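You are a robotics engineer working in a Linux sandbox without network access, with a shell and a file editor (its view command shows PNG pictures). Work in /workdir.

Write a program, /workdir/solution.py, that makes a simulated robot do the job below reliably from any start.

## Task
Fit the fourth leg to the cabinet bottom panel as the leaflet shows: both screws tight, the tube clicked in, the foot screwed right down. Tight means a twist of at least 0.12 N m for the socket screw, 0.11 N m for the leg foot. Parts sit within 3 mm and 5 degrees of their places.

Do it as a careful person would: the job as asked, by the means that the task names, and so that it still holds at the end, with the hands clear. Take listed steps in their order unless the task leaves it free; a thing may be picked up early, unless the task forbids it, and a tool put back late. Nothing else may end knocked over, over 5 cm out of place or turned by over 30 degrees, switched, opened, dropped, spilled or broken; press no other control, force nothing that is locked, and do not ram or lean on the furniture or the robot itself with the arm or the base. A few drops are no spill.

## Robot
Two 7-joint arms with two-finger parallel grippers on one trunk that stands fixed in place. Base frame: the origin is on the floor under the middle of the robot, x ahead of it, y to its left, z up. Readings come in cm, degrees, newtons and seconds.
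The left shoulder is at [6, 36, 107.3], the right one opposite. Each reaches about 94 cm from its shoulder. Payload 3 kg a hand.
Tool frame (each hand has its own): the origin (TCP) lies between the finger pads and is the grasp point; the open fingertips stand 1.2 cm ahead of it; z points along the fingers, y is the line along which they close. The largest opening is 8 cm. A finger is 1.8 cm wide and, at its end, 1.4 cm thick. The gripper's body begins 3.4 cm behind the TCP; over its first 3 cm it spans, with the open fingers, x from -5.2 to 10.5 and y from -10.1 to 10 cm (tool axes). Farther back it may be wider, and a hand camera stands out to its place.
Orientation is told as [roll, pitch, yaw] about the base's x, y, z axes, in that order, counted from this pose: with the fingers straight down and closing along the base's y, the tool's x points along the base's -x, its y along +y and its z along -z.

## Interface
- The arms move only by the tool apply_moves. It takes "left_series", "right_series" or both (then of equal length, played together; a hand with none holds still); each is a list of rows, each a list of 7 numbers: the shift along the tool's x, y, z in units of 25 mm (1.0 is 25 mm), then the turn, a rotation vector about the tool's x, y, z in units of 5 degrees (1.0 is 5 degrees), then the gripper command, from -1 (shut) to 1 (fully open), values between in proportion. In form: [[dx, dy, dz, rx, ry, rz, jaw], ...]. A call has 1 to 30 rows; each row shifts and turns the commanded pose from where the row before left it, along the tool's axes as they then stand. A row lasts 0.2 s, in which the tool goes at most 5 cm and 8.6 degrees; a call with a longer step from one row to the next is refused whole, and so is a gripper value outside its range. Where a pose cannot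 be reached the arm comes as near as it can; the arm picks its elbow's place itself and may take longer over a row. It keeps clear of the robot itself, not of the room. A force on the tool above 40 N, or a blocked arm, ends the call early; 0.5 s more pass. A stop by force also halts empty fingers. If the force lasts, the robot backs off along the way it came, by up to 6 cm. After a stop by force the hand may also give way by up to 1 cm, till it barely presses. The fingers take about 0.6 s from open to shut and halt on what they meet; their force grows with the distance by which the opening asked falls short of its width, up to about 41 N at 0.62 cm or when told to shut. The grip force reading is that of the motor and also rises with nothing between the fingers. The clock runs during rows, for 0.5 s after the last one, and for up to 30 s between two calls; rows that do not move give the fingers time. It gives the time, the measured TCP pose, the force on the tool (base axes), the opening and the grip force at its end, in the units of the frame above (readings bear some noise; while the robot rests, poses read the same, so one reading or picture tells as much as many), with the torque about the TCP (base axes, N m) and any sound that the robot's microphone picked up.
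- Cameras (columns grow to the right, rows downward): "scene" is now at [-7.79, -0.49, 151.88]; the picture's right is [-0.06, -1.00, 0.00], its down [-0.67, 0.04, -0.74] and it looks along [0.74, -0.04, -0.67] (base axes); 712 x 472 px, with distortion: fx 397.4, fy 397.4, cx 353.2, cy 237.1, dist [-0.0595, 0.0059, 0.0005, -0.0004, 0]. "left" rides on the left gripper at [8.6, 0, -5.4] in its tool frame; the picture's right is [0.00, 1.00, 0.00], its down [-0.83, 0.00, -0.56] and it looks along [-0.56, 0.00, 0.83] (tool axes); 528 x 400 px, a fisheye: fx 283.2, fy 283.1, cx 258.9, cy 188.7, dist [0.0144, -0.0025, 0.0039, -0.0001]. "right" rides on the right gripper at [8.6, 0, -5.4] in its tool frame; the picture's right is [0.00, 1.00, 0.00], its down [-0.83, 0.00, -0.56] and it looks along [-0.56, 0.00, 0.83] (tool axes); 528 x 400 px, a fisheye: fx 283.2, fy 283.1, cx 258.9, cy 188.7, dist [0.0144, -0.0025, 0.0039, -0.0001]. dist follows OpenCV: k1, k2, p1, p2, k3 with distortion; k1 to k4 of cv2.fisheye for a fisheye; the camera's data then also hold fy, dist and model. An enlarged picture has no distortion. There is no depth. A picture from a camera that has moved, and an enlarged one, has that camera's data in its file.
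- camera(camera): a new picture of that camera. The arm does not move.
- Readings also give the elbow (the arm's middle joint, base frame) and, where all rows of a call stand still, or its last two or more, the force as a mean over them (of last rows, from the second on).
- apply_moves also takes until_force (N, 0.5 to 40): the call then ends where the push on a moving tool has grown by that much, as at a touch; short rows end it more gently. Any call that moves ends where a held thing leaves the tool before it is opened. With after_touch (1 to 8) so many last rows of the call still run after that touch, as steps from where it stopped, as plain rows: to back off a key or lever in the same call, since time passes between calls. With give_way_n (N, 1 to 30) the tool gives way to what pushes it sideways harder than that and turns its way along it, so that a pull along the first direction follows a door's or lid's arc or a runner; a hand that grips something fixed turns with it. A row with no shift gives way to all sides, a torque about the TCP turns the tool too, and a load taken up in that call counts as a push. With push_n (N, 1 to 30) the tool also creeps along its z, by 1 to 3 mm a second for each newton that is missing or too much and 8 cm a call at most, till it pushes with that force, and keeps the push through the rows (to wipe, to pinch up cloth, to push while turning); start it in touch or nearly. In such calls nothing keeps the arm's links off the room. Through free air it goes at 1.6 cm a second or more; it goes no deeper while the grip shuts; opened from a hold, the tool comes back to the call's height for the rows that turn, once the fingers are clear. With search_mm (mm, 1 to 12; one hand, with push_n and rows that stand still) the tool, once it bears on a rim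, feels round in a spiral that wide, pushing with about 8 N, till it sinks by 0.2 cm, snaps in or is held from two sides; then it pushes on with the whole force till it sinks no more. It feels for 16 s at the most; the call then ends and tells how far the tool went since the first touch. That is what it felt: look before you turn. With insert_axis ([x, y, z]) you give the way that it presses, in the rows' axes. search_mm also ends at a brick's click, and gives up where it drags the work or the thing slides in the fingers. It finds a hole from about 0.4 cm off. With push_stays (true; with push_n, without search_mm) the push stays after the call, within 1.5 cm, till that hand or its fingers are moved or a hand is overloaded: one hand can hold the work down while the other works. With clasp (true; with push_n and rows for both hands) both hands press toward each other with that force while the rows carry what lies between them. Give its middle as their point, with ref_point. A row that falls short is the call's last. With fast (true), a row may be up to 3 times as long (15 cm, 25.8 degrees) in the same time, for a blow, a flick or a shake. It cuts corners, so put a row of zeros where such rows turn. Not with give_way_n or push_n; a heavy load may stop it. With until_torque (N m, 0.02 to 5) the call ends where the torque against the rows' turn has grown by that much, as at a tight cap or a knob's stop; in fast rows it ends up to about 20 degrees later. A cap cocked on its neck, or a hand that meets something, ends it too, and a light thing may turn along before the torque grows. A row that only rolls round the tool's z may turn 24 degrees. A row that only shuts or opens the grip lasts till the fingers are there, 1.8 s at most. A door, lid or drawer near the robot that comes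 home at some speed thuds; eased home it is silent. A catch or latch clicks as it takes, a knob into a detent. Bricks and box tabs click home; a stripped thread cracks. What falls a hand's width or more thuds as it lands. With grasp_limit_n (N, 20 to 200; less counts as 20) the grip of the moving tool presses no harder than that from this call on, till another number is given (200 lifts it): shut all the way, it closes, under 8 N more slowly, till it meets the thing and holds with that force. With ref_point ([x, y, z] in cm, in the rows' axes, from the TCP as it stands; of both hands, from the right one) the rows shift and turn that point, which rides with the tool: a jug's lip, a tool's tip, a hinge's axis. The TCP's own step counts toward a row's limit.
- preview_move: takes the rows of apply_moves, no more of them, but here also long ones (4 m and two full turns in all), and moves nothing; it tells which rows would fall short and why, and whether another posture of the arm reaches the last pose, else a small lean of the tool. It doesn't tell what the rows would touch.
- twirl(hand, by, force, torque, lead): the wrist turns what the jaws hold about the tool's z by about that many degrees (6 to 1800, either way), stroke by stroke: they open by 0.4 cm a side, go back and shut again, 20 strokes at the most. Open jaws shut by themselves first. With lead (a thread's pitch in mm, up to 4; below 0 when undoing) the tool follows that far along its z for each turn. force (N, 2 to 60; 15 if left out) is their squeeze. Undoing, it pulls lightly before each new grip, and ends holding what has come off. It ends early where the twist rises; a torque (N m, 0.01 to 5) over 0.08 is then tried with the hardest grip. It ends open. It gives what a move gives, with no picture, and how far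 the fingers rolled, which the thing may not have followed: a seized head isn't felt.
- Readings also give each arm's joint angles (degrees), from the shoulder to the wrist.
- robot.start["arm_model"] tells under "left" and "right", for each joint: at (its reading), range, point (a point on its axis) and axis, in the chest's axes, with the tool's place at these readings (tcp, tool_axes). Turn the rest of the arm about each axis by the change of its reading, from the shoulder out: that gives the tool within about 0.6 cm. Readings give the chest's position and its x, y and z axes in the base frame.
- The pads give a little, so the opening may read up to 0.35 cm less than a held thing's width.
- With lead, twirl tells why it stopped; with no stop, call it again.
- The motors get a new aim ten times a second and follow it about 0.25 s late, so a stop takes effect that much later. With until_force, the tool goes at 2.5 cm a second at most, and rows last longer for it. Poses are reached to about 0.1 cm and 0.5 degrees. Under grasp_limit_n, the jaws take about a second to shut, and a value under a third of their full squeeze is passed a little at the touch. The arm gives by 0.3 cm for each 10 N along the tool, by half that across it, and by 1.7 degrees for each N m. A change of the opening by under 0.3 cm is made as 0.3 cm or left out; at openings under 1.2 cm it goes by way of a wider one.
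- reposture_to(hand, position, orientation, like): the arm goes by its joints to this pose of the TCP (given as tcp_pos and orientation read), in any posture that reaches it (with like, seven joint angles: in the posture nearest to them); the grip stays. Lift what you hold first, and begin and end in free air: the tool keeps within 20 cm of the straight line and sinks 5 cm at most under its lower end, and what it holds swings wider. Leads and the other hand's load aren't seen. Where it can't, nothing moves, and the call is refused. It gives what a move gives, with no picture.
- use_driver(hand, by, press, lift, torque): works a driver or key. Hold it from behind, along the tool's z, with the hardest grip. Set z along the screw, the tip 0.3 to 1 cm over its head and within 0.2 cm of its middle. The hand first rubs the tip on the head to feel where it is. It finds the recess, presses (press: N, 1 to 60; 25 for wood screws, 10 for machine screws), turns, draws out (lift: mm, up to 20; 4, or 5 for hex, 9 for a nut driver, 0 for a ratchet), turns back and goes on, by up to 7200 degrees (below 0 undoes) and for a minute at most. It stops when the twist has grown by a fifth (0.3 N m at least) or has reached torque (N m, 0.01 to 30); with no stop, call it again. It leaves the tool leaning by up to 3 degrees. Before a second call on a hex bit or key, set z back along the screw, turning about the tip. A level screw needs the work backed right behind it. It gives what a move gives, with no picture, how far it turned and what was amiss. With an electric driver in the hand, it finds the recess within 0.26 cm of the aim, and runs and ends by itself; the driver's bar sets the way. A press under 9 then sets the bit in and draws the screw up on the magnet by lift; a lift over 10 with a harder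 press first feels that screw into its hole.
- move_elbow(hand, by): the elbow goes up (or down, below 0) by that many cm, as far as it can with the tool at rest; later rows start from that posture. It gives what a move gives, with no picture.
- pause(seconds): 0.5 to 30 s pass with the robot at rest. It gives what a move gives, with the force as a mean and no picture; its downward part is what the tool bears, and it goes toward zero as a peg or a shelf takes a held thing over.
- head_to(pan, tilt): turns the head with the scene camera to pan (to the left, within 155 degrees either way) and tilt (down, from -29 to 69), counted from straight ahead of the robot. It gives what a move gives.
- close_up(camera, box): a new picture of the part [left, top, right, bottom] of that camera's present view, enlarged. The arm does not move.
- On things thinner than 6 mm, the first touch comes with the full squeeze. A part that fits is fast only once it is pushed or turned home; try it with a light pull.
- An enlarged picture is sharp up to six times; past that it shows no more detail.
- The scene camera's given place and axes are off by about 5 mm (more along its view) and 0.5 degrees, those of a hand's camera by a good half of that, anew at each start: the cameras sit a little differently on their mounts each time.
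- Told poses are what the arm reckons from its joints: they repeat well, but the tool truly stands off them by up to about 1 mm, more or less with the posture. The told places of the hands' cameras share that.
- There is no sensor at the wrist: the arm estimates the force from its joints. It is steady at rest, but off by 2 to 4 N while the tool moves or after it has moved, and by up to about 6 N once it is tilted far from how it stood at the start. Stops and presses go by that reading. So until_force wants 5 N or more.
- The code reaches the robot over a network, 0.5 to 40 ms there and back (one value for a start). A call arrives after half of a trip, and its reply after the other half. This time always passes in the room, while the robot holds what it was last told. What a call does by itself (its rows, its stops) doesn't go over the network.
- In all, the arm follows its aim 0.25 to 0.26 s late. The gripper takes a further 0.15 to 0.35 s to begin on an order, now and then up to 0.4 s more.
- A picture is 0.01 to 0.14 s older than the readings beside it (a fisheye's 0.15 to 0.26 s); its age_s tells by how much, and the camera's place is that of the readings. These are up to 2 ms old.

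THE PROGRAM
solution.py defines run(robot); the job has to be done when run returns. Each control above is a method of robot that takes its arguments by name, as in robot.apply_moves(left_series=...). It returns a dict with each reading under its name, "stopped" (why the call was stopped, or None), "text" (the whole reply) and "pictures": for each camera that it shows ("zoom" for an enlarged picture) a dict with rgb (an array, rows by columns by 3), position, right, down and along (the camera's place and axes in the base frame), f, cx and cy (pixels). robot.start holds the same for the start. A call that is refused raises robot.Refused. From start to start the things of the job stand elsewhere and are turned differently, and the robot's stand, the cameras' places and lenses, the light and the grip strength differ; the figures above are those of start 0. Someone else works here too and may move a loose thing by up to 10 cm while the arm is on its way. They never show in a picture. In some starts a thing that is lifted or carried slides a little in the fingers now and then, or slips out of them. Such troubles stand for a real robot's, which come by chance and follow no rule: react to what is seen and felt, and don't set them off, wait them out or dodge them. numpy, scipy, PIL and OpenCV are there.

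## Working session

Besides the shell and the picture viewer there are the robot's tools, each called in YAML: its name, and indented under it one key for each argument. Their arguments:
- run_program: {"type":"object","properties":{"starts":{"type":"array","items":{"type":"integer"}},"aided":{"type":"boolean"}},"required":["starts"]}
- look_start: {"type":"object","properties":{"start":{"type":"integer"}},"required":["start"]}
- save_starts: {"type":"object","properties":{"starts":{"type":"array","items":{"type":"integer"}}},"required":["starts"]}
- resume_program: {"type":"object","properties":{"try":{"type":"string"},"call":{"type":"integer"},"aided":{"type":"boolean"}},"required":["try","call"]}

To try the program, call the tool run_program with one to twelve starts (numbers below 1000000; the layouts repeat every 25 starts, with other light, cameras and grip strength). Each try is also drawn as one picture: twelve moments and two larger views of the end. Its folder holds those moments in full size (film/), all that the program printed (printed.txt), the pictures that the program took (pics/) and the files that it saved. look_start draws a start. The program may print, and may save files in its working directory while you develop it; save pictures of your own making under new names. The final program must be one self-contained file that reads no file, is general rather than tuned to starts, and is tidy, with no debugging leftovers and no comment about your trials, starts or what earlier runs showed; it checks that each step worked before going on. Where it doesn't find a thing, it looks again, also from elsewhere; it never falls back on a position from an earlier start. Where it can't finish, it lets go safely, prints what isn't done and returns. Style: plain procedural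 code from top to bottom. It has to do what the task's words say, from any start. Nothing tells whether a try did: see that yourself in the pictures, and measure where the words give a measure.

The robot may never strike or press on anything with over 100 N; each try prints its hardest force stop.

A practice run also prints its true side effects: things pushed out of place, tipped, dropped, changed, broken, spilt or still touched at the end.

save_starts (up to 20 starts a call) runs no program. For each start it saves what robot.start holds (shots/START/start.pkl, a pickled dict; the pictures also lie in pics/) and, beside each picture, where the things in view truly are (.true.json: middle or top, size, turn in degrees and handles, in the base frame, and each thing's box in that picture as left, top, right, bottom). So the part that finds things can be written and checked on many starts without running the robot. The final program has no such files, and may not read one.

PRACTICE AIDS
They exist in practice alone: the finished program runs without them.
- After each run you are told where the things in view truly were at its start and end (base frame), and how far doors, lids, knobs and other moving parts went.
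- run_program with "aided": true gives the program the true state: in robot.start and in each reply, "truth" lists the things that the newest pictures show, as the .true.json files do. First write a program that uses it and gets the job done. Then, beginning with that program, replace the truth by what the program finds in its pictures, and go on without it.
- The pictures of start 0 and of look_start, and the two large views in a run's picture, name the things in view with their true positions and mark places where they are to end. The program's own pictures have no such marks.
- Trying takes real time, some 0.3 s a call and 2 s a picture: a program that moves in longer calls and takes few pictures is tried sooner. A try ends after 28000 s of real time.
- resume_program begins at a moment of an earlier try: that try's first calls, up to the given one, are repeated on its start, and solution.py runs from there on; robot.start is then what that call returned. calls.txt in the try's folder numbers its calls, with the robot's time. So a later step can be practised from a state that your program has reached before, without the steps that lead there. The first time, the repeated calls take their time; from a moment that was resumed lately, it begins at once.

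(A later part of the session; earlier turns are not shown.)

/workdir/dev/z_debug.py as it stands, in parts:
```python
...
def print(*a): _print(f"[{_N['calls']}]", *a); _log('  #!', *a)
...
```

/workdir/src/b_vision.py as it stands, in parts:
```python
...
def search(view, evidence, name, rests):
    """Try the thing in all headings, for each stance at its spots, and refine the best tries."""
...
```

```bash
cd /workdir; cat src/f_job.py | head -c 29500
```

```text
# ---------------------------------------------------------------- the job

SCREW_SET = -0.1                              # height of a screw's tip over the panel when it stands in its hole
SCREWS = list(zip(('first screw', 'second screw'), SCREW_HOLES))
PITCH, FOOT_TURN = 0.3, 1437                  # the foot's thread, and the turn from its start to its end
FOOT_TWIST = 0.14                             # in N m, with a margin over what is asked
FOOT_TURNS = []                               # the turns that the foot has been given
DRIVER_GRASP = pointing((-1, 0, 14.6), 0, 62)  # how the right hand holds the driver
DRAWN = {}                                    # the right tool's pose, and its grasp, with the driver just out of its block


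def find_things():
    survey()
    for name in loose(THINGS):
        ensure_known(name)
    align_head_camera()


def seat_strain(panel):
    """How far the left arm is from its limit when it works upright at the seat."""
    points = apply(panel @ SEAT, [(x, 0, z) for x in (-3.3, 3.3) for z in (2, 24)])
    return max(stretch('left', pointing(point)) for point in points) - REACH


def sweep(goal):
    """The panel's poses on a straight way to the goal."""
    way = goal[:3, 3] - PLACES['panel'][:3, 3]
    return [shift(*way * share) @ PLACES['panel'] for share in (0.25, 0.5, 0.75, 1)]


def drag_panel(goal):
    """Slide the panel to the goal by a leg, best by one that runs ahead of its middle or behind it."""
    way = unit(apply(inv(PLACES['panel']), goal[:3, 3]))
    options = [(cost + abs(x * way[1] - y * way[0]) / 2, hand, grasp) for x, y in FITTED
               for cost, hand, grasp in grasps(['left'], (x, y, PANEL_TOP + LEG_HEIGHT - 0.6), LEANS[:5])]
    if not drag('panel', options, goal, find=lambda hand, name: None):
        raise Trouble('the left hand cannot take the panel')


def bring_panel():
    """If the seat is out of the left arm's reach, draw the panel nearer. The screwdriver may have to make room."""
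    ensure_known('panel')
    if seat_strain(PLACES['panel']) < -1.2:
        return

    def in_the_way(goal, name, pose):
        return min(gaps(apply(pose, thing_skin(name)), SHAPES['panel'], panel).min() for panel in sweep(goal)) < 1.2

    def penalty(goal):
        if seat_strain(goal) > -2.7 or not on_table(outline(SHAPES['panel'], goal), -4).all():
            return np.inf
        crowding = max(12 - outline(SHAPES['panel'], goal)[:, 1].min(), 0) * (distance(goal, PLACES['panel']) > 4)
        return crowding + sum((6 if name == 'screwdriver' else np.inf) for name, pose in PLACES.items()
                              if name != 'panel' and in_the_way(goal, name, pose))

    options = [(norm(way), shift(*way) @ PLACES['panel']) for way in grid((-24, 3), (-12, 13), 1.0)]
    _, goal = next(best_first(options, penalty), (0, None))
    if goal is None:
        raise Trouble('there is no room to bring the panel within reach')
    here = PLACES.get('screwdriver')
    if here is not None and in_the_way(goal, 'screwdriver', here):
        def extra_cost(spot):
            needed = -16 < middle(SHAPES['screwdriver'], spot)[1] < goal[1, 3]
            if spot[0, 3] > 74 or in_the_way(goal, 'screwdriver', spot):
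                return np.inf
            return distance(spot, here) / 20 + 10 * needed

        carry('screwdriver', lambda: free_spots('screwdriver', (0, -45, 45, -90, 90), extra_cost))
    drag_panel(goal)
    sight_seat()


def join_panel(name, part_count):
    """From now on the thing is a part of the panel."""
    DONE.append(name)
    PLACES.pop(name, None)
    SHAPES['panel'] = SHAPES['panel'][:2 + 4 * len(FITTED)] + leg(*SEAT[:3, 3])[:part_count]


def seat_socket():
    def goals():
        return [(0, seat()), (0, seat() @ turn(Z, 180))]

    ensure_known('panel')
    if not holds('left', 'socket'):
        fetch('socket', from_above('socket', (0, 12, -12, 24, -24)), goals())
    sight_seat()
    measure_load()
    _, pose = go_over('left', goals(), PEG + 1.5)
    settle('left', shift(z=PEG + 0.25) @ pose)
    move('left', shift(z=-0.8) @ pose, step=0.2, until_force=14)
    if tool('left')[2, 3] > pose[2, 3] + PEG / 2:
        feel_for_hole('left', 14, 4)
    if tool('left')[2, 3] > pose[2, 3] + 0.3:
        move('left', shift(z=3) @ tool('left'))
        raise Trouble('the pegs of the socket did not go in')
    release('left')
    join_panel('socket', 2)


def take_screw(stand):
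    """Take a screw out of its block. Gives False if there is none left in it."""
    options = [(cost + 12 * grasp[0, 1] ** 2, hand, grasp) for cost, hand, grasp in from_above('screw')]
    for _ in range(2):
        if not holder('screw block'):
            ensure_known('screw block')
            PLACES['screw'] = PLACES['screw block'] @ shift(*stand)
            try:
                if take('screw', options, find=sight_screw):
                    return True
            except BlockEmpty:
                return False
            finally:
                PLACES.pop('screw', None)
        carry('screw block', spots_for_screw_block)
    raise Trouble('the left hand cannot take a screw')


def stand_fallen_screw(stand):
    """Pinch a fallen screw aslant and stand it in its block again. If it is hemmed in, it is first laid in the open."""
    aslant = pinches(['left'], [(0, 0.58, 0)], [0], (-43, -38))
    ensure_known('screw block')
    for _ in range(3):
        if not holder('screw'):
            find_fallen_screw()
            if take('screw', aslant, find=sight_fallen_screw):
                break
        lay_out('screw', aslant, shift(z=0.5) @ STANCES['screw'][0])
    else:
        raise Trouble('the left hand cannot take the fallen screw')
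    measure_load()
    lower_into(any_turn(sight_stand(stand)), 1.1, 5, 0.4)
    release('left')


def feel_screw(goal):
    """Feel whether a screw stands at the goal. One that has sunk in past the start of its thread is drawn up onto it."""
    pose = pointing(apply(goal, GRIP_HEIGHT['screw'] * Z), present_posture('left')[3])
    for depth in (0, 0.62):
        set_opening('left', 2.2)
        move('left', shift(z=-depth) @ pose, step=0.3, until_force=8)
        set_opening('left', 0, grasp_limit_n=20)
        if found := width_fits('left', 'screw'):
            break
    if found and depth:
        move('left', shift(z=0.3) @ pose, step=0.08, until_force=5)
    set_opening('left', 2.2)
    move('left', shift(z=6) @ pose, step=2)
    return found


def set_screws():
    """Stand both screws in their holes with the fingers."""
    for (screw, hole), stand in zip(SCREWS, SCREW_STANDS):
        if screw in DONE:
            continue
        ensure_known('panel')
        if not holds_from_above('screw'):
            if holder('screw') or not take_screw(stand):
                stand_fallen_screw(stand)
                if not take_screw(stand):
                    raise Trouble('the screw did not stay in its block')
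        sight_seat()
        measure_load()
        goal = seat() @ shift(*hole) @ shift(z=SCREW_SET)
        try:
            lower_into(any_turn(goal), PLATE - SCREW_SET + 0.3, 5, 0.28)
            lose('left')
        except Trouble:
            # A screw that slips out right over its hole may be in it all the same.
            if 'left' in HELD or distance(tool('left'), goal) > 4:
                raise
        if not feel_screw(goal):
            raise Trouble(f'the {screw} does not stand in its hole')
        LET_GO['screw'].pop()
        DONE.append(screw)
        SHAPES['panel'].append(rod('any', 1.1, PANEL_TOP, PANEL_TOP + SCREW_SET + SCREW_LENGTH, *apply(SEAT, hole)[:2]))


def put_back(name):
    if name in HOMES:
        if not holder(name):
            ensure_known(name)
        carry(name, lambda: spots_near(name, HOMES[name]))
        del HOMES[name]


def put_panel_back():
    """The panel may swing about the leg by which it is slid, so it is looked at afterwards."""
    if 'panel' in HOMES:
        ensure_known('panel')
        home = min((HOMES['panel'], HOMES['panel'] @ turn(Z, 180)), key=lambda home: turn_between(home, PLACES['panel']))
        drag_panel(home)
        survey()
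        ensure_known('panel')
        if distance(PLACES['panel'], home) > 1.5 or abs(wrap(turn_between(PLACES['panel'], home), 180)) > 5:
            raise Trouble('the panel is not back in its place')
        del HOMES['panel']


def draw_driver():
    ensure_known('tool block')
    sight_tool_block()
    options = [(abs(yaw) / 5, 'right', turn(Z, yaw) @ DRIVER_GRASP) for yaw in range(-10, 21, 5)]
    if not take('driver', options, find=check_driver, rise=0):
        raise Trouble('the right hand cannot take the driver')
    HELD['right'] = 'driver', inv(DRIVER_GRASP)
    DRAWN.update(tool=shift(z=9) @ tool('right'), grasp=DRIVER_GRASP)
    move('right', DRAWN['tool'], step=1.5)


def take_driver():
    """Get the driver into the right hand, from the side. Gives True if it has come straight out of its block."""
    if holds('right', 'driver') and angle_between(HELD['right'][1][:3, 2], DRIVER_GRASP[2, :3]) < 8:
        return False
    flat = False
    if not holder('driver'):
        ensure_known('driver')
        if upright('driver'):
            draw_driver()
            return True
        inspect('driver')
        handle = outline(SHAPES['driver'][-1:], PLACES['driver'])
        flat = np.ptp(ground_heights(handle, 'driver')) == 0 and room(apply(PLACES['driver'], thing_skin('driver')), ['driver']) > -0.3
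    take_anyhow('driver', [(0, 'right', DRIVER_GRASP)], STANCES['driver'][1], flat)
    return False


def fetch_driver():
    """The left hand takes the driver from behind, out of the right one."""
    drawn = take_driver()
    giving = pointing((0, 0, 0), 35, 62)
    giving, taking = hand_over('right', [(giving, pointing(apply(giving @ HELD['right'][1], [0, 0, 19.8]), 35 - 180))])
    measure_load()
    if drawn:
        DRAWN['grasp'] = inv(taking @ HELD['left'][1]) @ giving


def drive_screws():
    if not holds_from_above('driver'):
        fetch_driver()
    for screw, hole in SCREWS:
        if f'{screw} tight' not in DONE:
            ensure_known('panel')
            sight_seat()
            measure_load()
            head = seat() @ shift(*hole) @ shift(z=SCREW_SET + SCREW_LENGTH)
            _, pose = go_over('left', any_turn(shift(z=0.55) @ head), 2)
            settle('left', pose)
            reply = command('use_driver', hand='left', by=3600, press=15, lift=4)
            tip = (tool('left') @ HELD['left'][1])[2, 3]
            move('left', shift(z=4) @ tool('left'), step=1)
            if 'twist' not in (reply['stopped'] or '') or tip > head[2, 3] - 0.7:
                raise Trouble(f'the {screw} was not driven home: {reply["stopped"]}')
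            DONE.append(f'{screw} tight')


def return_driver():
    """Hand the driver back as it was handed over, and lower it into its hole."""
    if 'driver' not in HOMES:
        return
    if holds_from_above('driver'):
        measure_load()
        taking = pointing((0, 0, 0), 35, 62)
        hand_over('left', [(taking @ inv(HELD['left'][1] @ DRAWN['grasp']), taking)])
    elif not holder('driver'):
        ensure_known('driver')
        if upright('driver'):
            del HOMES['driver']
            return
    take_driver()
    drawn = DRAWN['tool']
    go('right', drawn)
    settle('right', shift(z=-2) @ drawn)
    if move('right', shift(z=-4) @ drawn, step=0.3, until_force=7):
        feel_for_hole('right', 9, 10)
    move('right', shift(z=drawn[2, 3] - 9.3 - tool('right')[2, 3]) @ tool('right'), step=0.5, until_force=12)
    if tool('right')[2, 3] > drawn[2, 3] - 7.5:
        move('right', drawn, step=1)
        raise Trouble('the driver does not go into its block')
    release('right')
    PLACES['driver'] = HOMES.pop('driver')
    park('right')


def stand_tube_down():
    """The left hand has the tube by the wrong end. It stands it where the right hand can take it from the side."""
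    def extra_cost(goal):
        near = room(around(goal[:3, 3] + [-3, -4, 0], [6, 6, 2]))
        return norm(goal[:2, 3] - (64, -4)) / 10 + 3 * (3 - near) if abs(goal[1, 3]) < 24 else np.inf

    set_down('left', free_spots('tube', range(0, 360, 45), extra_cost, STANCES['tube'][1] @ turn(Y, 180)))


def fetch_tube():
    """Get the tube into the left hand, by its countersunk end."""
    # The left hand will come to the free end, so the camera may be on that side only where it leans well away.
    options = [option for option in side_grasps(['right'], -2.3, (110, 100, 120, 90, 80, 70))
               if option[2][2, 0] < 0 or option[2][2, 2] > 0.1]
    if holds('left', 'tube') and HELD['left'][1][2, 2] > 0.9:
        stand_tube_down()
    elif not holder('tube'):
        ensure_known('tube')
        face_tube()
    if not holder('tube') and upright('tube'):
        return fetch('tube', from_above('tube'))
    standing = not holder('tube') and PLACES['tube'][2, 2] < -0.5
    take_anyhow('tube', options, STANCES['tube'][1] @ DOWN if standing else STANCES['tube'][0])
    pass_to_left()


def press_home():
    """Press what the left hand grips straight down with 30 N. Gives True if it is heard to snap in."""
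    rows = rows_along('left', [shift(z=-0.1 * row) @ tool('left') for row in range(1, 21)])
    return 'snap' in follow('left', rows, until_force=max(30 - READINGS['left_force'][2], 10)).get('heard', '')


def click_tube():
    ensure_known('panel')
    if not holds_from_above('tube'):
        fetch_tube()
    sight_seat()
    measure_load()
    lower_into(any_turn(seat() @ shift(z=PLATE + TUBE_LENGTH / 2 + 0.4)), BOSS - PLATE, 10, 0.6, feel=True)
    if not press_home():
        move('left', shift(z=5) @ tool('left'), step=0.5)
        HELD['left'] = 'tube', HELD['left'][1] @ turn(Y, 180)
        raise Trouble('the tube did not click in')
    release('left')
    join_panel('tube', 3)


def fetch_foot():
    """Get the foot into the left hand. One that lies on its face is turned over by the right hand."""
    if not holder('foot'):
        ensure_known('foot')
        inspect('foot')
    if (HELD[holder('foot')][1] if holder('foot') else DOWN @ PLACES['foot'])[2, 2] < 0.4:
        return fetch('foot', from_above('foot'))
    take_anyhow('foot', stud_grasps(['right'], (-58,)), STANCES['foot'][-1])
    pass_to_left()


def set_foot():
    """Stand the foot on the start of its thread."""
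    ensure_known('panel')
    if not holds_from_above('foot'):
        fetch_foot()
    sight_seat()
    measure_load()
    lower_into(any_turn(seat() @ shift(z=LEG_HEIGHT - FOOT_HEIGHT + FOOT_TURN * PITCH / 360)), 0.9, 6, 0.25)
    del HELD['left']
    set_opening('left', 6.2)
    join_panel('foot', 4)


def come_to_foot():
    """Bring the open fingers about the foot, with the tool on the leg's axis. Gives the tool's pose."""
    height = LEG_HEIGHT - FOOT_HEIGHT + GRIP_HEIGHT['foot'] + max(FOOT_TURN - sum(FOOT_TURNS), 0) * PITCH / 360
    if norm(tool('left')[:3, 3] - apply(seat(), height * Z)) > 1:
        OPENING['left'] = GRIPS['foot'][0]
        sight_seat()
        go_to_any('left', view_poses(apply(seat(), height * Z), (0, 0, 6), leans=(0,)))
    unwind = np.clip(-90 - READINGS['left_joint angles'][6], 0, 90)
    pose = pointing(apply(seat(), height * Z), present_posture('left')[3] + unwind)
    settle('left', pose)
    return pose


def twist_foot(pose, angle):
    """Turn the foot slowly by a small angle and let go. Gives the twist that the wrist lost in letting go."""
    move('left', pose @ turn(Z, -angle))
    set_opening('left', 0, grasp_limit_n=20)
    if not width_fits('left', 'foot'):
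        raise Trouble('the left hand did not get hold of the foot')
    gripped = tool('left')
    poses = [pose @ turn(Z, -rest) for rest in np.linspace(angle, 0, 11)[1:]]
    held = follow('left', rows_along('left', poses + [pose] * 2), until_torque=0.35)['left_moment'][2]
    FOOT_TURNS.append(turn_vector(inv(gripped) @ tool('left'))[2])
    return held - set_opening('left', 5.9)['left_moment'][2]


def screw_foot():
    """Twirl the foot most of the way. Then go on in small steps, as a knock at the end would twist the tube out."""
    ensure_known('panel')
    come_to_foot()
    for _ in range(4):
        if (rest := FOOT_TURN - 55 - sum(FOOT_TURNS)) > 10:
            reply = command('twirl', hand='left', by=min(rest, 800), force=20, lead=10 * PITCH)
            FOOT_TURNS.append(reply['fingers rolled'])
    set_opening('left', 5.9)
    pose = come_to_foot()
    twists, tight = [0.0], False
    while len(twists) < 40 and not tight:
        twists.append(twist_foot(pose, np.clip(abs(FOOT_TURN - sum(FOOT_TURNS)) / 2, 2.5, 14)))
        # The readings scatter, so those before the thread's end have to be the higher to count.
        tight = np.mean(twists[-2:]) > FOOT_TWIST + 0.012 * np.clip(FOOT_TURN - 3 - sum(FOOT_TURNS), 0, 15)
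    set_opening('left', GRIPS['foot'][0])
    move('left', shift(z=6) @ pose)
    if not tight or sum(FOOT_TURNS) < FOOT_TURN - 120:
        raise Trouble('the foot is not screwed right down')


def empty_hands():
    """Put down what the hands hold, wherever there is room."""
    for hand, (name, in_hand) in list(HELD.items()):
        here = tool(hand) @ in_hand
        stances = {'screw': [shift(z=3) @ DOWN @ in_hand], 'tube': STANCES['tube'] + [STANCES['tube'][1] @ DOWN],
                   'driver': [STANCES['driver'][1] if hand == 'right' else shift(z=1) @ turn(Y, 60)]}.get(name, STANCES[name])
        set_down(hand, [goal for stance in stances
                        for goal in free_spots(name, range(-180, 180, 45), lambda goal: distance(goal, here) / 20, stance)])


def recover():
    """After trouble: see what the hands still hold, get them clear, and check where everything is."""
    for hand in SIDE:
        if hand in HELD and not width_fits(hand, HELD[hand][0]):
            lose(hand)
        if tool(hand)[2, 3] < TABLE + 20:
            move(hand, shift(z=5) @ tool(hand), step=1)
    survey()
    if repeats() == 2 and any(name in GRIP_HEIGHT for name, _ in HELD.values()):
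        empty_hands()


def attempt(step):
    """Do a step; after trouble, try it again from what is then seen. Gives True if it is done."""
    TROUBLES.clear()
    while len(TROUBLES) < 16 and (repeats() < 4 or 'slipped' in TROUBLES[-1]):
        try:
            if TROUBLES:
                recover()
            step()
            return True
        except Trouble as trouble:
            TROUBLES.append(str(trouble))
            print('Trouble:', trouble)
    return False


# Each step: what it is called, what does it, and whether the later work depends on it.
STEPS = [
    ('find the things', find_things, True),
    ('bring the panel within reach', bring_panel, True),
    ('measure the seat', calibrate_hand_camera, True),
    ('seat the socket', seat_socket, True),
    ('stand the screws in their holes', set_screws, True),
    ('put the screw block back', lambda: put_back('screw block'), False),
    ('drive the screws', drive_screws, True),
    ('put the driver back', return_driver, False),
    ('click the tube in', click_tube, True),
    ('stand the foot on its thread', set_foot, True),
    ('screw the foot down', screw_foot, True),
    ('put the parts block back', lambda: put_back('parts block'), False),
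    ('put the panel back', put_panel_back, False),
    ('put the screwdriver back', lambda: put_back('screwdriver'), False),
]


def start(robot):
    READINGS.update(robot.start, robot=robot)
    for hand in SIDE:
        LENSES[hand] = robot.start['pictures'][hand]
        MOUNTS[hand] = inv(tool(hand)) @ camera_pose(LENSES[hand])
    command('head_to', pan=0, tilt=42)
    LENSES['scene'] = command('camera', camera='scene')['pictures']['scene']


def run(robot):
    start(robot)
    undone, stuck = [], False
    for name, step, needed in STEPS:
        if (stuck and needed) or not attempt(step):
            undone.append(name)
            stuck = stuck or needed
            if step is not drive_screws:
                attempt(empty_hands)
    for hand in SIDE:
        attempt(lambda: park(hand))
    print('Not done: ' + '; '.join(undone) if undone else 'The leg is fitted.')
```

```bash
cd /workdir; sed -n '/^def seek/,$p' src/b_vision.py; cat dev/z_debug.py; cat dev/lg.sh dev/dr.sh; ls runs/042_start146 runs/042_start138 | head -40
```

```text
def seek(view, evidence, names, near=None, radius=np.inf):
    """Search for things that may be taken for each other. Gives the poses that explain the picture best."""
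    results = []
    for order in itertools.permutations(names):
        rest = {key: value.copy() for key, value in evidence.items()}
        found, total = {}, 0.0
        for name in order:
            pose, share = search(view, rest, name, possible_rests(name, near, radius))
            if share > 0.25:
                found[name] = pose
                total += agreement(view, rest, SHAPES[name], pose)[0]
                explain(view, rest, name, pose)
        results.append((total, found))
    return max(results, key=lambda result: result[0])[1]


def steel_evidence(view, scale):
    """How much each pixel speaks for a loose screw.

    That is the neutral colour on the table and the blocks, the grey on the panel, and the light on the socket's plate.
    """
    evidence, light = table_evidence(view), view['light']
    steel = np.maximum.reduce([evidence[key] for key in ('white', 'grey', 'black')])
    steel[silhouette(view, SHAPES['panel'][:1], PLACES['panel'], int(0.2 * scale))] = 0
    top = silhouette(view, [slab('any', 36.5, 27.5, PANEL_TOP, PANEL_TOP)], PLACES['panel'])
    if top.any():
        shade = np.percentile(light[top], 85) - light[top]
        steel[top] = np.minimum(above(shade, 0.4, 0.1), -above(shade, 1.12, 0.1))
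    plate = silhouette(view, [slab('any', 8.4, 4.4, PLATE, PLATE, 0.8)], seat())
    sheen = cv2.morphologyEx(light, cv2.MORPH_TOPHAT, np.ones((int(1.6 * scale),) * 2, np.uint8))
    steel[plate] = above(sheen[plate], 0.35, 0.1)
    for operation, size in ((cv2.MORPH_OPEN, 0.22), (cv2.MORPH_CLOSE, 0.4), (cv2.MORPH_OPEN, 0.3)):
        steel = cv2.morphologyEx(steel, operation, cv2.getStructuringElement(cv2.MORPH_ELLIPSE, (int(size * scale) | 1,) * 2))
    return steel * ~view['hidden']


def spot_screw(view, point):
    """The pose of the likeliest lying screw in a picture about the point, and a score of its likeness."""
    scale = pixels_per_cm(view, point)
    steel = steel_evidence(view, scale)
    blobs = dict(view, grey=cv2.GaussianBlur(-50 * steel, (0, 0), 0.04 * scale))
    known = view['hidden'].copy()
    for name, pose in PLACES.items():
        rods = [part for part in SHAPES[name] if part['corner'] == part['half'][0]]
        if rods and name != 'screw':
            known |= silhouette(view, rods, pose, int(0.4 * scale))
    fits = []
    for contour in cv2.findContours((steel > 0.2).astype(np.uint8), cv2.RETR_LIST, cv2.CHAIN_APPROX_NONE)[0]:
        for height in (3, PANEL_TOP + PLATE, PANEL_TOP, 0):
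            rim = back_project(view, contour[:, 0], TABLE + height + 0.4) - 0.4 * Z
            spot = rim.mean(0)
            if room(np.array([spot - 0.1 * Z]), ['screw']) < 0:
                break
        radius = cv2.minEnclosingCircle(rim[:, :2].astype(np.float32))[1]
        if 0.7 < radius < 1.9 and in_picture(view, rim + 0.4 * Z, 3).all() and sample(known, contour[:, 0]).mean() < 0.6:
            axis = heading(np.linalg.svd(rim - spot, full_matrices=False)[2][0])
            for angle in (axis, axis + 180):
                pose = shift(*spot) @ turn(Z, angle) @ STANCES['screw'][0]
                pose, edged = fit_outline(blobs, SHAPES['screw'], slid(pose), (0.3, 0.3, 15), (0.4, 0.25))
                if height == PANEL_TOP:
                    pose, edged = fit_outline(view, SHAPES['screw'], slid(pose), (0.3, 0.3, 15), (0.2, 0.1))
                fits.append((pose, edged * np.divide(*agreement(view, {'steel': steel / 2 + 0.5}, SHAPES['screw'], pose))))
    return max(fits, key=lambda fit: fit[1], default=(None, 0))




# ======== development harness
import pickle, traceback, base64, time
np.set_printoptions(precision=2, suppress=True, linewidth=220)
_N = {'calls': 0, 'truth': [], 'replies': []}
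_KEYS = 'PLACES HELD HOMES DONE EDGES FAULTS MOUNTS LENSES OPENING DRAWN FOOT_TURNS LET_GO'.split()
_NAMES = {'panel': 'cabinet bottom panel', 'driver': 'electric cross screwdriver', 'tool block': 'tool block', 'parts block': 'leg parts block',
          'screw block': 'screw block', 'screwdriver': 'cross screwdriver', 'socket': 'leg socket', 'foot': 'leg foot', 'tube': 'leg tube', 'screw': 'socket screw'}
def _log(*a):
    with open('log.txt', 'a') as f: f.write(' '.join(map(str, a)) + '\n')
def _state():
    s = {k: globals()[k] for k in _KEYS}
    s['LENSES'] = {c: {k: (v.shape if k == 'rgb' else v) for k, v in l.items()} for c, l in LENSES.items()}
    s['panel'] = SHAPES['panel'][14:]; s['READINGS'] = {k: v for k, v in READINGS.items() if k.startswith(('left_', 'right_', 'time'))}
    return pickle.dumps(s)
def _restore(b):
    s = pickle.loads(b)
    for k in _KEYS:
        o = globals()[k]; o.clear(); o.extend(s.get(k, [])) if isinstance(o, list) else o.update(s.get(k, {}))
    for n in SHAPES: LET_GO.setdefault(n, [])
    if isinstance(s.get('FALLEN'), list): LET_GO['screw'] = s['FALLEN']
    for l in LENSES.values(): l['rgb'] = np.zeros(l['rgb'], np.uint8)
    SHAPES['panel'] = (SHAPES['panel'][:14] + leg(*SEAT[:3, 3]))[:s['panel']] if isinstance(s['panel'], int) else SHAPES['panel'][:14] + s['panel']; READINGS.update(s['READINGS'])
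def _err(name, pose):
    ts = [t for t in _N['truth'] if t['name'] == _NAMES.get(name)]
    if not ts: return ''
    c = apply(pose, [0, 0, .85]) if name == 'socket' else middle(SHAPES[name], pose)
    t = min(ts, key=lambda t: norm(c - t['centre']))
    return f"{name} err {c - t['centre']} tilt {angle_between(pose[:3, 2], Z):.1f}/{t.get('tilt')} yaw {wrap(heading(pose[:3, 0]) - t.get('yaw', 0), 180):.1f}"
_command = command
_SKIP = []; _DROPS = {}; _RNG = []; _PLAN = {}; _DROP_P = [1.0]; _DROP_ROWS = [22]
def _inject(k):
    h = 'left' if 'left_series' in k else 'right'
    rows = k[h + '_series']
    if not _RNG: _RNG.append(np.random.default_rng(int(abs(LENSES['scene']['f']) * 1000) + _N['calls']))
    for x in SIDE:
        if x not in HELD: _PLAN.pop(x, None)
    if h not in HELD or len(k) > 1 or not _DROPS.get(HELD[h][0]) or OTHER[h] in HELD: return None
    if h not in _PLAN: _PLAN[h] = _RNG[0].integers(1, _DROP_ROWS[0] if h == 'left' and HELD[h][0] in GRIP_HEIGHT else 16) if _RNG[0].random() < _DROP_P[0] else 1e9
    if len(rows) < 3 or _PLAN[h] >= len(rows): _PLAN[h] -= len(rows); return None
    n = int(max(_PLAN.pop(h), 0)); _DROPS[HELD[h][0]] -= 1
    jaw = min(width(h) + 0.6, 8) / 4 - 1
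    still = [0, 0, 0, 0, 0, 0]
    rows = rows[:max(n - 1, 0)] + [r[:6] + [jaw] for r in (rows + [still] * 3)[max(n - 1, 0):n + 3]] + [still + [jaw], still + [-1]]
    return {h + '_series': rows[-30:]}
def command(name, **k):
    k2 = _inject(k) if name == 'apply_moves' else None
    r = _command(name, **(k2 or k)); _N['calls'] += 1
    if k2: r['stopped'] = 'INJECTED: the held thing left the tool'
    if 'truth' in r and r.get('pictures'): _N['truth'] = r['truth']
    _N['replies'].append((_N['calls'], name, k, {a: ({c: {x: y for x, y in p.items() if x != 'rgb'} for c, p in b.items()} if a == 'pictures' else b) for a, b in r.items() if a != 'text'}, _state() if name == 'close_up' else None))
    fr = '>'.join(f.name for f in traceback.extract_stack()[:-1] if f.name in globals() and f.name not in ('run', 'attempt', 'follow', '_run') and f.name[0] != '_')
    h = k.get('hand') or ('left' if 'left_series' in k else 'right' if 'right_series' in k else None)
    if name != 'pause' and (name != 'preview_move' or len(r) > 4 and any('short' in x for x in r)):
        s = f"{_N['calls']} t{READINGS['time_s']:.0f} {fr} {name if name != 'apply_moves' else ''}"
        if h and name != 'preview_move': s += f" {h[0].upper()} {np.array(READINGS[h + '_tcp_pos'])} {np.round(READINGS[h + '_orientation']).astype(int)} F{np.round(READINGS[h + '_force']).astype(int)} w{width(h)} j{np.round(READINGS[h + '_joint angles'])[[2, 4, 5, 6]].astype(int)}"
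        s += ''.join(f" |{x}: {str(r[x])[:110]}" for x in r if (x in ('heard', 'turned', 'fingers rolled') or 'reach' in x or 'short' in x or 'went' in x or x == 'stopped') and r[x])
        _log(s)
    return r
def _watch(fn, after):
    f = globals()[fn]
    def _w(*a, **k):
        r = f(*a, **k); after(r, *a, **k); return r
    globals()[fn] = _w
_watch('notice', lambda r, *a: [_log('  # seen', _err(n, PLACES[n])) for n in r[0]])
_watch('sight_screw', lambda r, *a: _log('  # screw', _err('screw', PLACES['screw'])))
_watch('spot_screw', lambda r, *a: _log('  # spot', r[1] and '%.2f %s %.0f %s' % (r[1], r[0][:3, 3], heading(r[0][:3, 2]), _err('screw', r[0])), [(t['centre'], t['tilt']) for t in _N['truth'] if t['name'] == 'socket screw']))
_watch('survey', lambda r: [_log('  # after', _err(n, PLACES[n]) if n in PLACES else n + ' unknown', [(t['centre'], t.get('tilt')) for t in _N['truth'] if t['name'] == _NAMES[n]]) for n in loose(THINGS) if LET_GO[n] and TROUBLES and n in TROUBLES[-1].split()])
_watch('feel_screw', lambda r, *a: _log('  # felt', r))
_watch('find_tip', lambda r, *a: _log('  # tip contrast %.3f' % r[1], [r[0] - t['pivot'] for t in _N['truth'] if t['name'].endswith('screwdriver shaft')]))
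_watch('fit_tube_end', lambda r, *a: _log('  # tube end %.3f' % r))
_watch('twist_foot', lambda r, p, a: _log('  # twist %.1f %.3f %.1f' % (a, r, sum(FOOT_TURNS))))
_watch('fit_outline', lambda r, *a: _log('  # outline share %.2f' % r[1]))
_watch('sight_holes', lambda r: _log('  # seat', seat()[:3, 3], '%.2f' % heading(seat()[:3, 0])))
_watch('sight_seat', lambda r, *a: _log('  # seat', seat()[:3, 3], '%.2f' % heading(seat()[:3, 0]), _err('socket', seat()) if 'socket' in DONE else ''))
_watch('measure_load', lambda r: _log('  # load', HELD['left'][1][:3, 3], HELD['left'][1][:3, 2], _err(HELD['left'][0], tool('left') @ HELD['left'][1])))
_watch('calibrate_hand_camera', lambda r: _log('  # fault', FAULTS['left'][:3, 3], turn_vector(FAULTS['left']), seat()[:3, 3]))
STEPS[2] = STEPS[2][0], calibrate_hand_camera, True
_print = print
def print(*a): _print(f"[{_N['calls']}]", *a); _log('  #!', *a)
_attempt = attempt
def attempt(step):
    names = [n for n, s, _ in STEPS if s is step]
    if names:
        _log('#STEP', names[0], 'call', _N['calls']); open(f"state_{_N['calls']}_{_ALL.index(names[0])}.pkl", 'wb').write(_state())
    return _attempt(step)
_ALL = [n for n, *_ in STEPS]
_run = run
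def run(robot):
    global start
    if _RESUME:
        _N['calls'] = _RESUME[0]
        def start(robot): _restore(base64.b64decode(_RESUME[2])); READINGS['robot'] = robot
    STEPS[:] = [s for i, s in enumerate(STEPS) if (_RESUME[1] if _RESUME else 0) <= i < _LAST and i not in _SKIP]
    try: _run(robot)
    except Exception: print(traceback.format_exc()[-900:])
    pickle.dump(_N['replies'], open('replies.pkl', 'wb'))
#!/bin/bash
# lg.sh run [from call] [to call] : compact log
awk -v a=${2:-0} -v b=${3:-99999} '{ if ($1 ~ /^[0-9]+$/) n=$1; if (n>=a && n<=b) print }' $1/log.txt | grep -v "settle>move" | sed -e 's/the commanded pose.*//; s/stopped in row/row/; s/ (\(left\|right\) hand)//; s/the force on the tool changed by as much as was asked/TOUCH/; s/  */ /g; s/\([0-9]\) t\([0-9]*\) [a-z_>]*>\([a-z_]*>[a-z_]*>[a-z_]*\)/\1 t\2 \3/' | cut -c1-${W:-170}
#!/bin/bash
# drops and what was found after them
for r in runs/$1_start*; do echo == $r; grep "left the tool\|# after" $r/log.txt | grep -v '#!' | sed -e 's/ F\[.*//; s/  */ /g; s/\([0-9]\) t\([0-9]*\) [a-z_>]*>\([a-z_]*>[a-z_]*>[a-z_]*\)/\1 t\2 \3/' | uniq | cut -c1-130 | head -${2:-14}; done
runs/042_start138:
calls.txt
film
film.png
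log.txt
pics
printed.txt
replies.pkl
solution.py
state_11_1.pkl
state_11_2.pkl
state_192_5.pkl
state_211_6.pkl
state_27_3.pkl
state_2_0.pkl
state_331_7.pkl
state_69_4.pkl

runs/042_start146:
calls.txt
film
film.png
log.txt
pics
printed.txt
replies.pkl
solution.py
state_11_1.pkl
state_11_2.pkl
state_123_5.pkl
state_138_6.pkl
state_198_7.pkl
state_27_3.pkl
state_291_8.pkl
state_2_0.pkl
state_391_9.pkl
state_447_10.pkl
state_52_4.pkl
```

```bash
cd /workdir; cat runs/042_start146/printed.txt | cut -c1-200; W=185 dev/lg.sh runs/042_start146 125 235 | grep -v "# outline\|# seat" | head -90
```

```text
[211] Trouble: the right hand did not get hold of the driver
[230] Trouble: the right hand did not get hold of the driver
[245] Trouble: stopped in row 17 (right hand): the arm was blocked; the commanded pose is now the measured one
[264] Trouble: the right hand did not get hold of the driver
[284] Trouble: the right hand did not get hold of the driver
[297] Trouble: the tube has been moved
[317] Trouble: the tube slipped out of the right hand
[339] Trouble: the tube slipped out of the right hand
[416] Trouble: the foot slipped out of the left hand
[487] Not done: put the driver back
125 t135 lift>take>travel L [61.69 6.57 86.28] [ 0 0 -110] F[1 2 0] w6.21 j[ 26 -21 43 -68]
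127 t136 take>sight>look close_up
 # seen parts block err [-0.02 -0.05 0. ] tilt 0.0/0 yaw 0.4
 # seen screw block err [-0.06 0.07 0. ] tilt 0.0/0 yaw -0.2
129 t139 lift>take>travel L [61.63 6.57 86.33] [ 0 0 -110] F[0 1 0] w6.21 j[ 26 -20 43 -68]
131 t142 take>grip>move L [61.61 6.53 76.24] [ 0 0 -109] F[-1 1 0] w6.21 j[ 21 -26 34 -65]
132 t144 take>grip>set_opening L [61.62 6.55 76.23] [ 0 0 -109] F[0 1 1] w4.98 j[ 21 -26 34 -65]
133 t145 lift>take>move L [61.63 6.55 80.25] [ 0 0 -109] F[ 1 1 -2] w4.98 j[ 23 -24 37 -66]
135 t147 set_down>go_over>travel L [78.2 4.62 78.39] [ 0 0 -110] F[0 0 0] w4.98 j[ 20 -22 61 -79]
136 t149 carry>set_down>move L [78.21 4.77 76.24] [ 0 0 -110] F[1 1 1] w4.98 j[ 20 -22 62 -79] |stopped: row 7: TOUCH; 
137 t150 set_down>release>set_opening L [78.15 4.73 76.24] [ 0 0 -110] F[0 0 0] w6.18 j[ 20 -22 62 -79]
138 t151 set_down>release>move L [78.14 4.73 82.24] [ 0 0 -110] F[1 1 0] w6.18 j[ 20 -21 64 -79]
#STEP drive the screws call 138
140 t155 park>go>travel L [ 40.08 55.17 103.81] [ 0 0 -110] F[ 1 0 -1] w6.18 j[ 6 4 56 -142]
142 t159 sight_tool_block>go_to_any>travel R [ 75.45 -9.24 103.14] [0 0 0] F[-1 1 0] w8.0 j[ 1 -1 74 21]
144 t160 sight_tool_block>sight>look close_up
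 # seen tool block err [0.2 0.39 0. ] tilt 0.0/0 yaw 1.0
 # seen tube err [0.23 0.29 0. ] tilt 90.0/90 yaw -45.7
146 t162 draw_driver>take>travel R [83.46 -8.82 92.15] [ 1 -62 0] F[ 1 -1 2] w8.0 j[-53 -17 -16 68]
148 t164 check_driver>sight>look close_up
 # seen driver err [ 0.63 0.36 -4.4 ] tilt 0.0/0 yaw 80.4
 # seen tool block err [0.41 0.42 0. ] tilt 0.0/0 yaw 2.4
150 t165 draw_driver>take>travel R [83.35 -8.64 91.92] [ 0 -62 1] F[1 0 1] w8.0 j[-53 -17 -16 68]
152 t168 take>grip>move R [88.86 -8.65 89.17] [ 1 -62 1] F[-1 -2 -1] w8.0 j[-45 -17 -9 65]
153 t170 take>grip>set_opening R [88.86 -8.67 89.2 ] [ 0 -62 1] F[-1 -1 -1] w4.19 j[-45 -17 -9 65]
154 t172 take_driver>draw_driver>move R [88.75 -8.66 98.21] [ 0 -62 1] F[ 0 -1 -3] w4.19 j[-40 -21 -5 58]
156 t174 fetch_driver>hand_over>travel R [75.01 11.36 94.59] [ 0 -62 35] F[-1 -1 -3] w4.19 j[-27 -33 -23 49]
159 t178 fetch_driver>hand_over>travel L [ 75.84 11.99 106.85] [ 0 0 -145] F[0 2 1] w7.98 j[ 30 -19 81 -118]
161 t181 hand_over>grip>move L [75.77 11.79 99.82] [ 0 0 -145] F[1 1 0] w7.98 j[ 29 -20 71 -116]
162 t183 hand_over>grip>set_opening L [75.8 11.75 99.81] [ 0 0 -145] F[ 2 -2 0] w4.19 j[ 29 -20 70 -116]
163 t184 hand_over>release>set_opening R [75.02 11.19 94.59] [ 1 -62 35] F[-2 0 1] w7.98 j[-25 -35 -24 49]
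164 t186 hand_over>release>move R [69.93 7.62 97.83] [ 0 -62 35] F[-2 0 1] w7.98 j[-36 -32 -32 49]
166 t191 park>go>travel R [ 39.9 -54.91 104.09] [ 0 0 35] F[0 0 0] w7.98 j[120 -48 76 -26]
167 t197 fetch_driver>hand_over>park reposture_to R [ 39.91 -54.9 104.04] [ 0 0 35] F[-1 0 0] w7.98 j[-16 -9 56 -57]
169 t200 show_load>go_to_any>travel L [80.42 28.76 97.83] [ 0 0 -149] F[ 1 1 -3] w4.19 j[ 26 -20 70 -135]
171 t200 measure_load>show_load>look close_up
 # tip contrast 0.084 [array([-0.03, 0.02, -0.02])]
 # load [-0.35 -0.02 19.8 ] [ 0.01 0. -1. ] driver err [ 0.12 -0.01 -4.42] tilt 0.9/0 yaw -89.9
173 t202 sight_seat>go_to_any>travel L [ 70.86 15.61 101.65] [ 0 0 -150] F[ 1 1 -4] w4.19 j[ 32 -16 65 -123]
175 t203 drive_screws>sight_seat>look close_up
177 t206 show_load>go_to_any>travel L [80.39 28.66 97.83] [ 0 0 -150] F[ 1 0 -3] w4.19 j[ 26 -19 70 -135]
179 t206 measure_load>show_load>look close_up
 # tip contrast 0.085 [array([ 0.05, -0.02, -0.09])]
 # load [-0.35 -0.02 19.8 ] [ 0.01 0. -1. ] driver err [ 0.1 0.05 -4.49] tilt 0.9/0 yaw -89.9
181 t208 drive_screws>go_over>travel L [ 75.11 21.49 100.14] [ 0 1 -149] F[ 0 0 -3] w4.19 j[ 29 -18 66 -128]
183 t233 drive_screws use_driver L [74.72 21.34 96.25] [ 1 2 -148] F[ 0 1 -5] w4.19 j[ 28 -20 58 -124] |stopped: the twist has grown |heard: click
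184 t235 drive_screws>move L [ 74.71 21.27 100.37] [ 1 2 -148] F[ 0 0 -3] w4.19 j[ 28 -18 63 -126]
186 t236 sight_seat>go_to_any>travel L [ 70.74 15.71 101.65] [ 0 0 -150] F[ 1 1 -3] w4.19 j[ 31 -16 65 -123]
188 t237 drive_screws>sight_seat>look close_up
190 t239 show_load>go_to_any>travel L [80.52 28.65 97.72] [ 0 0 -150] F[ 0 0 -3] w4.19 j[ 26 -19 70 -136]
192 t240 measure_load>show_load>look close_up
 # tip contrast 0.084 [array([-0.03, -0.06, -0.1 ])]
 # load [-0.41 -0.02 19.8 ] [ 0.02 0. -1. ] driver err [ 0.05 0.01 -4.5 ] tilt 1.0/0 yaw 89.9
194 t242 drive_screws>go_over>travel L [ 75.23 14.79 100.22] [ 0 1 -150] F[ 0 1 -3] w4.19 j[ 28 -19 68 -123]
197 t270 drive_screws use_driver L [74.59 14.75 96.22] [ 1 3 -148] F[-1 1 -4] w4.19 j[ 27 -21 60 -119] |stopped: the twist has grown |heard: click
198 t272 drive_screws>move L [ 74.58 14.7 100.31] [ 1 3 -148] F[ 1 2 -4] w4.19 j[ 28 -19 64 -120]
#STEP put the driver back call 198
200 t274 show_load>go_to_any>travel L [80.36 28.73 97.74] [ 0 0 -150] F[ 1 1 -4] w4.19 j[ 25 -19 69 -136]
202 t275 measure_load>show_load>look close_up
 # tip contrast 0.083 [array([-0.08, 0.02, -0.1 ])]
 # load [-0.41 -0.04 19.8 ] [ 0.02 0. -1. ] driver err [ 0.05 0.05 -4.5 ] tilt 0.7/0 yaw -89.9
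204 t278 return_driver>hand_over>travel L [76.06 12.05 99.84] [ 0 0 -145] F[ 0 0 -2] w4.19 j[ 26 -18 70 -118]
207 t283 return_driver>hand_over>travel R [70.23 7.71 98.4 ] [ 1 -62 34] F[-1 -1 -2] w7.98 j[ -16 151 5 -140]
210 t288 hand_over>grip>move R [72.58 9.62 96.29] [ -1 -62 35] F[-2 -1 0] w7.98 j[ -4 163 -1 -160] |right hand out of reach, approached as far as the arm can: row 3 (row 3: the arm woul
211 t288 hand_over>grip>move R [70.55 8.1 97.7 ] [ 0 -62 35] F[-2 -1 0] w7.98 j[ -7 160 3 -156]
 #! Trouble: the right hand did not get hold of the driver
213 t292 park>go>travel L [ 40.17 54.99 104.19] [ 0 0 -110] F[ 0 1 -2] w4.19 j[ 6 3 56 -141]
215 t297 park>go>travel R [ 39.91 -54.88 104.18] [ 0 0 35] F[-2 0 0] w7.98 j[ 6 3 56 -67]
216 t297 recover>survey>look close_up
218 t300 show_load>go_to_any>travel L [80.21 29.03 97.8 ] [ 0 0 -120] F[ 0 0 -2] w4.19 j[ 21 -15 68 -107]
220 t301 measure_load>show_load>look close_up
 # tip contrast 0.086 [array([-0.03, -0.01, -0.07])]
 # load [-0.47 -0.04 19.8 ] [ 0.02 0. -1. ] driver err [-0.04 0.04 -4.47] tilt 0.9/0 yaw 89.2
222 t304 return_driver>hand_over>travel L [76.05 12.01 99.91] [ 0 0 -145] F[ 0 0 -3] w4.19 j[ 27 -19 70 -117]
227 t311 return_driver>hand_over>travel R [70.3 7.67 97.85] [ 0 -62 35] F[-1 -1 0] w7.98 j[ -16 151 4 -142]
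229 t314 hand_over>grip>move R [72.03 9.32 96.6 ] [ 0 -62 34] F[-2 -1 0] w7.98 j[ -6 160 0 -155] |right hand out of reach, approached as far as the arm can: row 2 (row 2: the arm would 
230 t315 hand_over>grip>move R [70.51 8.11 97.61] [ 0 -62 35] F[-2 -1 0] w7.98 j[ -9 162 3 -156]
 #! Trouble: the right hand did not get hold of the driver
232 t319 park>go>travel L [ 40.3 55.02 104.01] [ 0 0 -110] F[ 0 0 -3] w4.19 j[ 6 3 56 -142]
234 t324 park>go>travel R [ 40.31 -54.91 104.39] [ 0 0 35] F[-1 -1 3] w7.98 j[ -2 -1 57 -63]
235 t324 recover>survey>look close_up
```

```bash
cd /workdir; python3 - <<'E'
import glob,re,collections
c=collections.Counter(); ex={}
for f in sorted(glob.glob('runs/0[234]*_start*/log.txt')):
    prev={}
    for l in open(f):
        m=re.search(r'^(\d+) t\d+ (\S+) (\S*) ([LR]) .* j\[\s*(-?\d+)\s+(-?\d+)\s+(-?\d+)\s+(-?\d+)\]',l)
        if m:
            h=m[4]; j5=int(m[6]); fl=abs(j5)>95
            if fl and not prev.get(h):
                k=(h,'>'.join(m[2].split('>')[-4:])); c[k]+=1; ex.setdefault(k,[]).append((f.split('/')[1],m[1],j5,int(m[7])))
            prev[h]=fl
for k,v in c.most_common(): print(v,k,ex[k][-3:])
print(len(glob.glob('runs/0[234]*_start*/log.txt')))
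E
W=200 dev/lg.sh runs/042_start140 0 999 | grep -n "#!\|#STEP" | cut -c1-120 | head -40
```

```text
21 ('R', 'return_driver>hand_over>go>travel') [('034_start116', '128', 129, 12), ('034_start116', '199', 130, 11), ('034_start116', '266', 135, 7)]
8 ('R', 'return_driver>hand_over>travel') [('042_start146', '245', 151, 4), ('042_start146', '259', 153, 4), ('042_start146', '279', 153, 4)]
6 ('R', 'return_driver>move') [('031_start112', '225', 96, 0), ('031_start113', '230', 96, 2), ('031_start119', '252', 101, 0)]
2 ('R', 'drive_screws>fetch_driver>take>travel') [('025_start101', '144', -135, 27), ('028_start101', '160', -135, 27)]
2 ('R', 'return_driver>release>move') [('025_start106', '219', 111, 6), ('031_start121', '218', 102, -4)]
2 ('R', 'click_tube>fetch_tube>take>travel') [('025_start106', '322', 101, 63), ('025_start106', '380', 96, 68)]
1 ('R', 'return_driver>settle>move') [('031_start114', '233', 96, 6)]
1 ('R', 'carry>lift>take>travel') [('031_start117', '315', 110, 49)]
1 ('L', 'set_screws>stand_fallen_screw>take>travel') [('037_start132', '126', -112, 7)]
1 ('L', 'survey>park>go>travel') [('040_start134', '258', -96, 66)]
1 ('L', 'set_foot>fetch>take>travel') [('041_start139', '228', -99, 72)]
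1 ('L', 'carry>lift>take>travel') [('041_start139', '236', -98, 51)]
1 ('L', 'fetch_tube>pass_to_left>hand_over>travel') [('042_start146', '365', 99, 73)]
73
3:#STEP find the things call 2
10:#STEP bring the panel within reach call 11
33:#STEP measure the seat call 40
47:#STEP seat the socket call 56
65: #! Trouble: the socket slipped out of the left hand
89:#STEP stand the screws in their holes call 108
160:#STEP put the screw block back call 191
173:#STEP drive the screws call 208
220:#STEP put the driver back call 271
233: #! Trouble: the driver slipped out of the right hand
236: #! Trouble: the right hand finds no way
239: #! Trouble: the right hand finds no way
242: #! Trouble: the right hand finds no way
245: #! Trouble: the right hand finds no way
246:#STEP click the tube in call 299
263: #! Trouble: the right hand finds no place to go to
266: #! Trouble: the right hand finds no way
269: #! Trouble: the right hand finds no way
272: #! Trouble: the right hand finds no way
275: #! Trouble: the right hand finds no way
278: #! Trouble: the right hand finds no way
281: #! Trouble: the right hand finds no way
284: #! Trouble: the right hand finds no way
287: #! Trouble: the right hand finds no way
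288: #! Not done: put the driver back; click the tube in; stand the foot on its thread; screw the foot down
```

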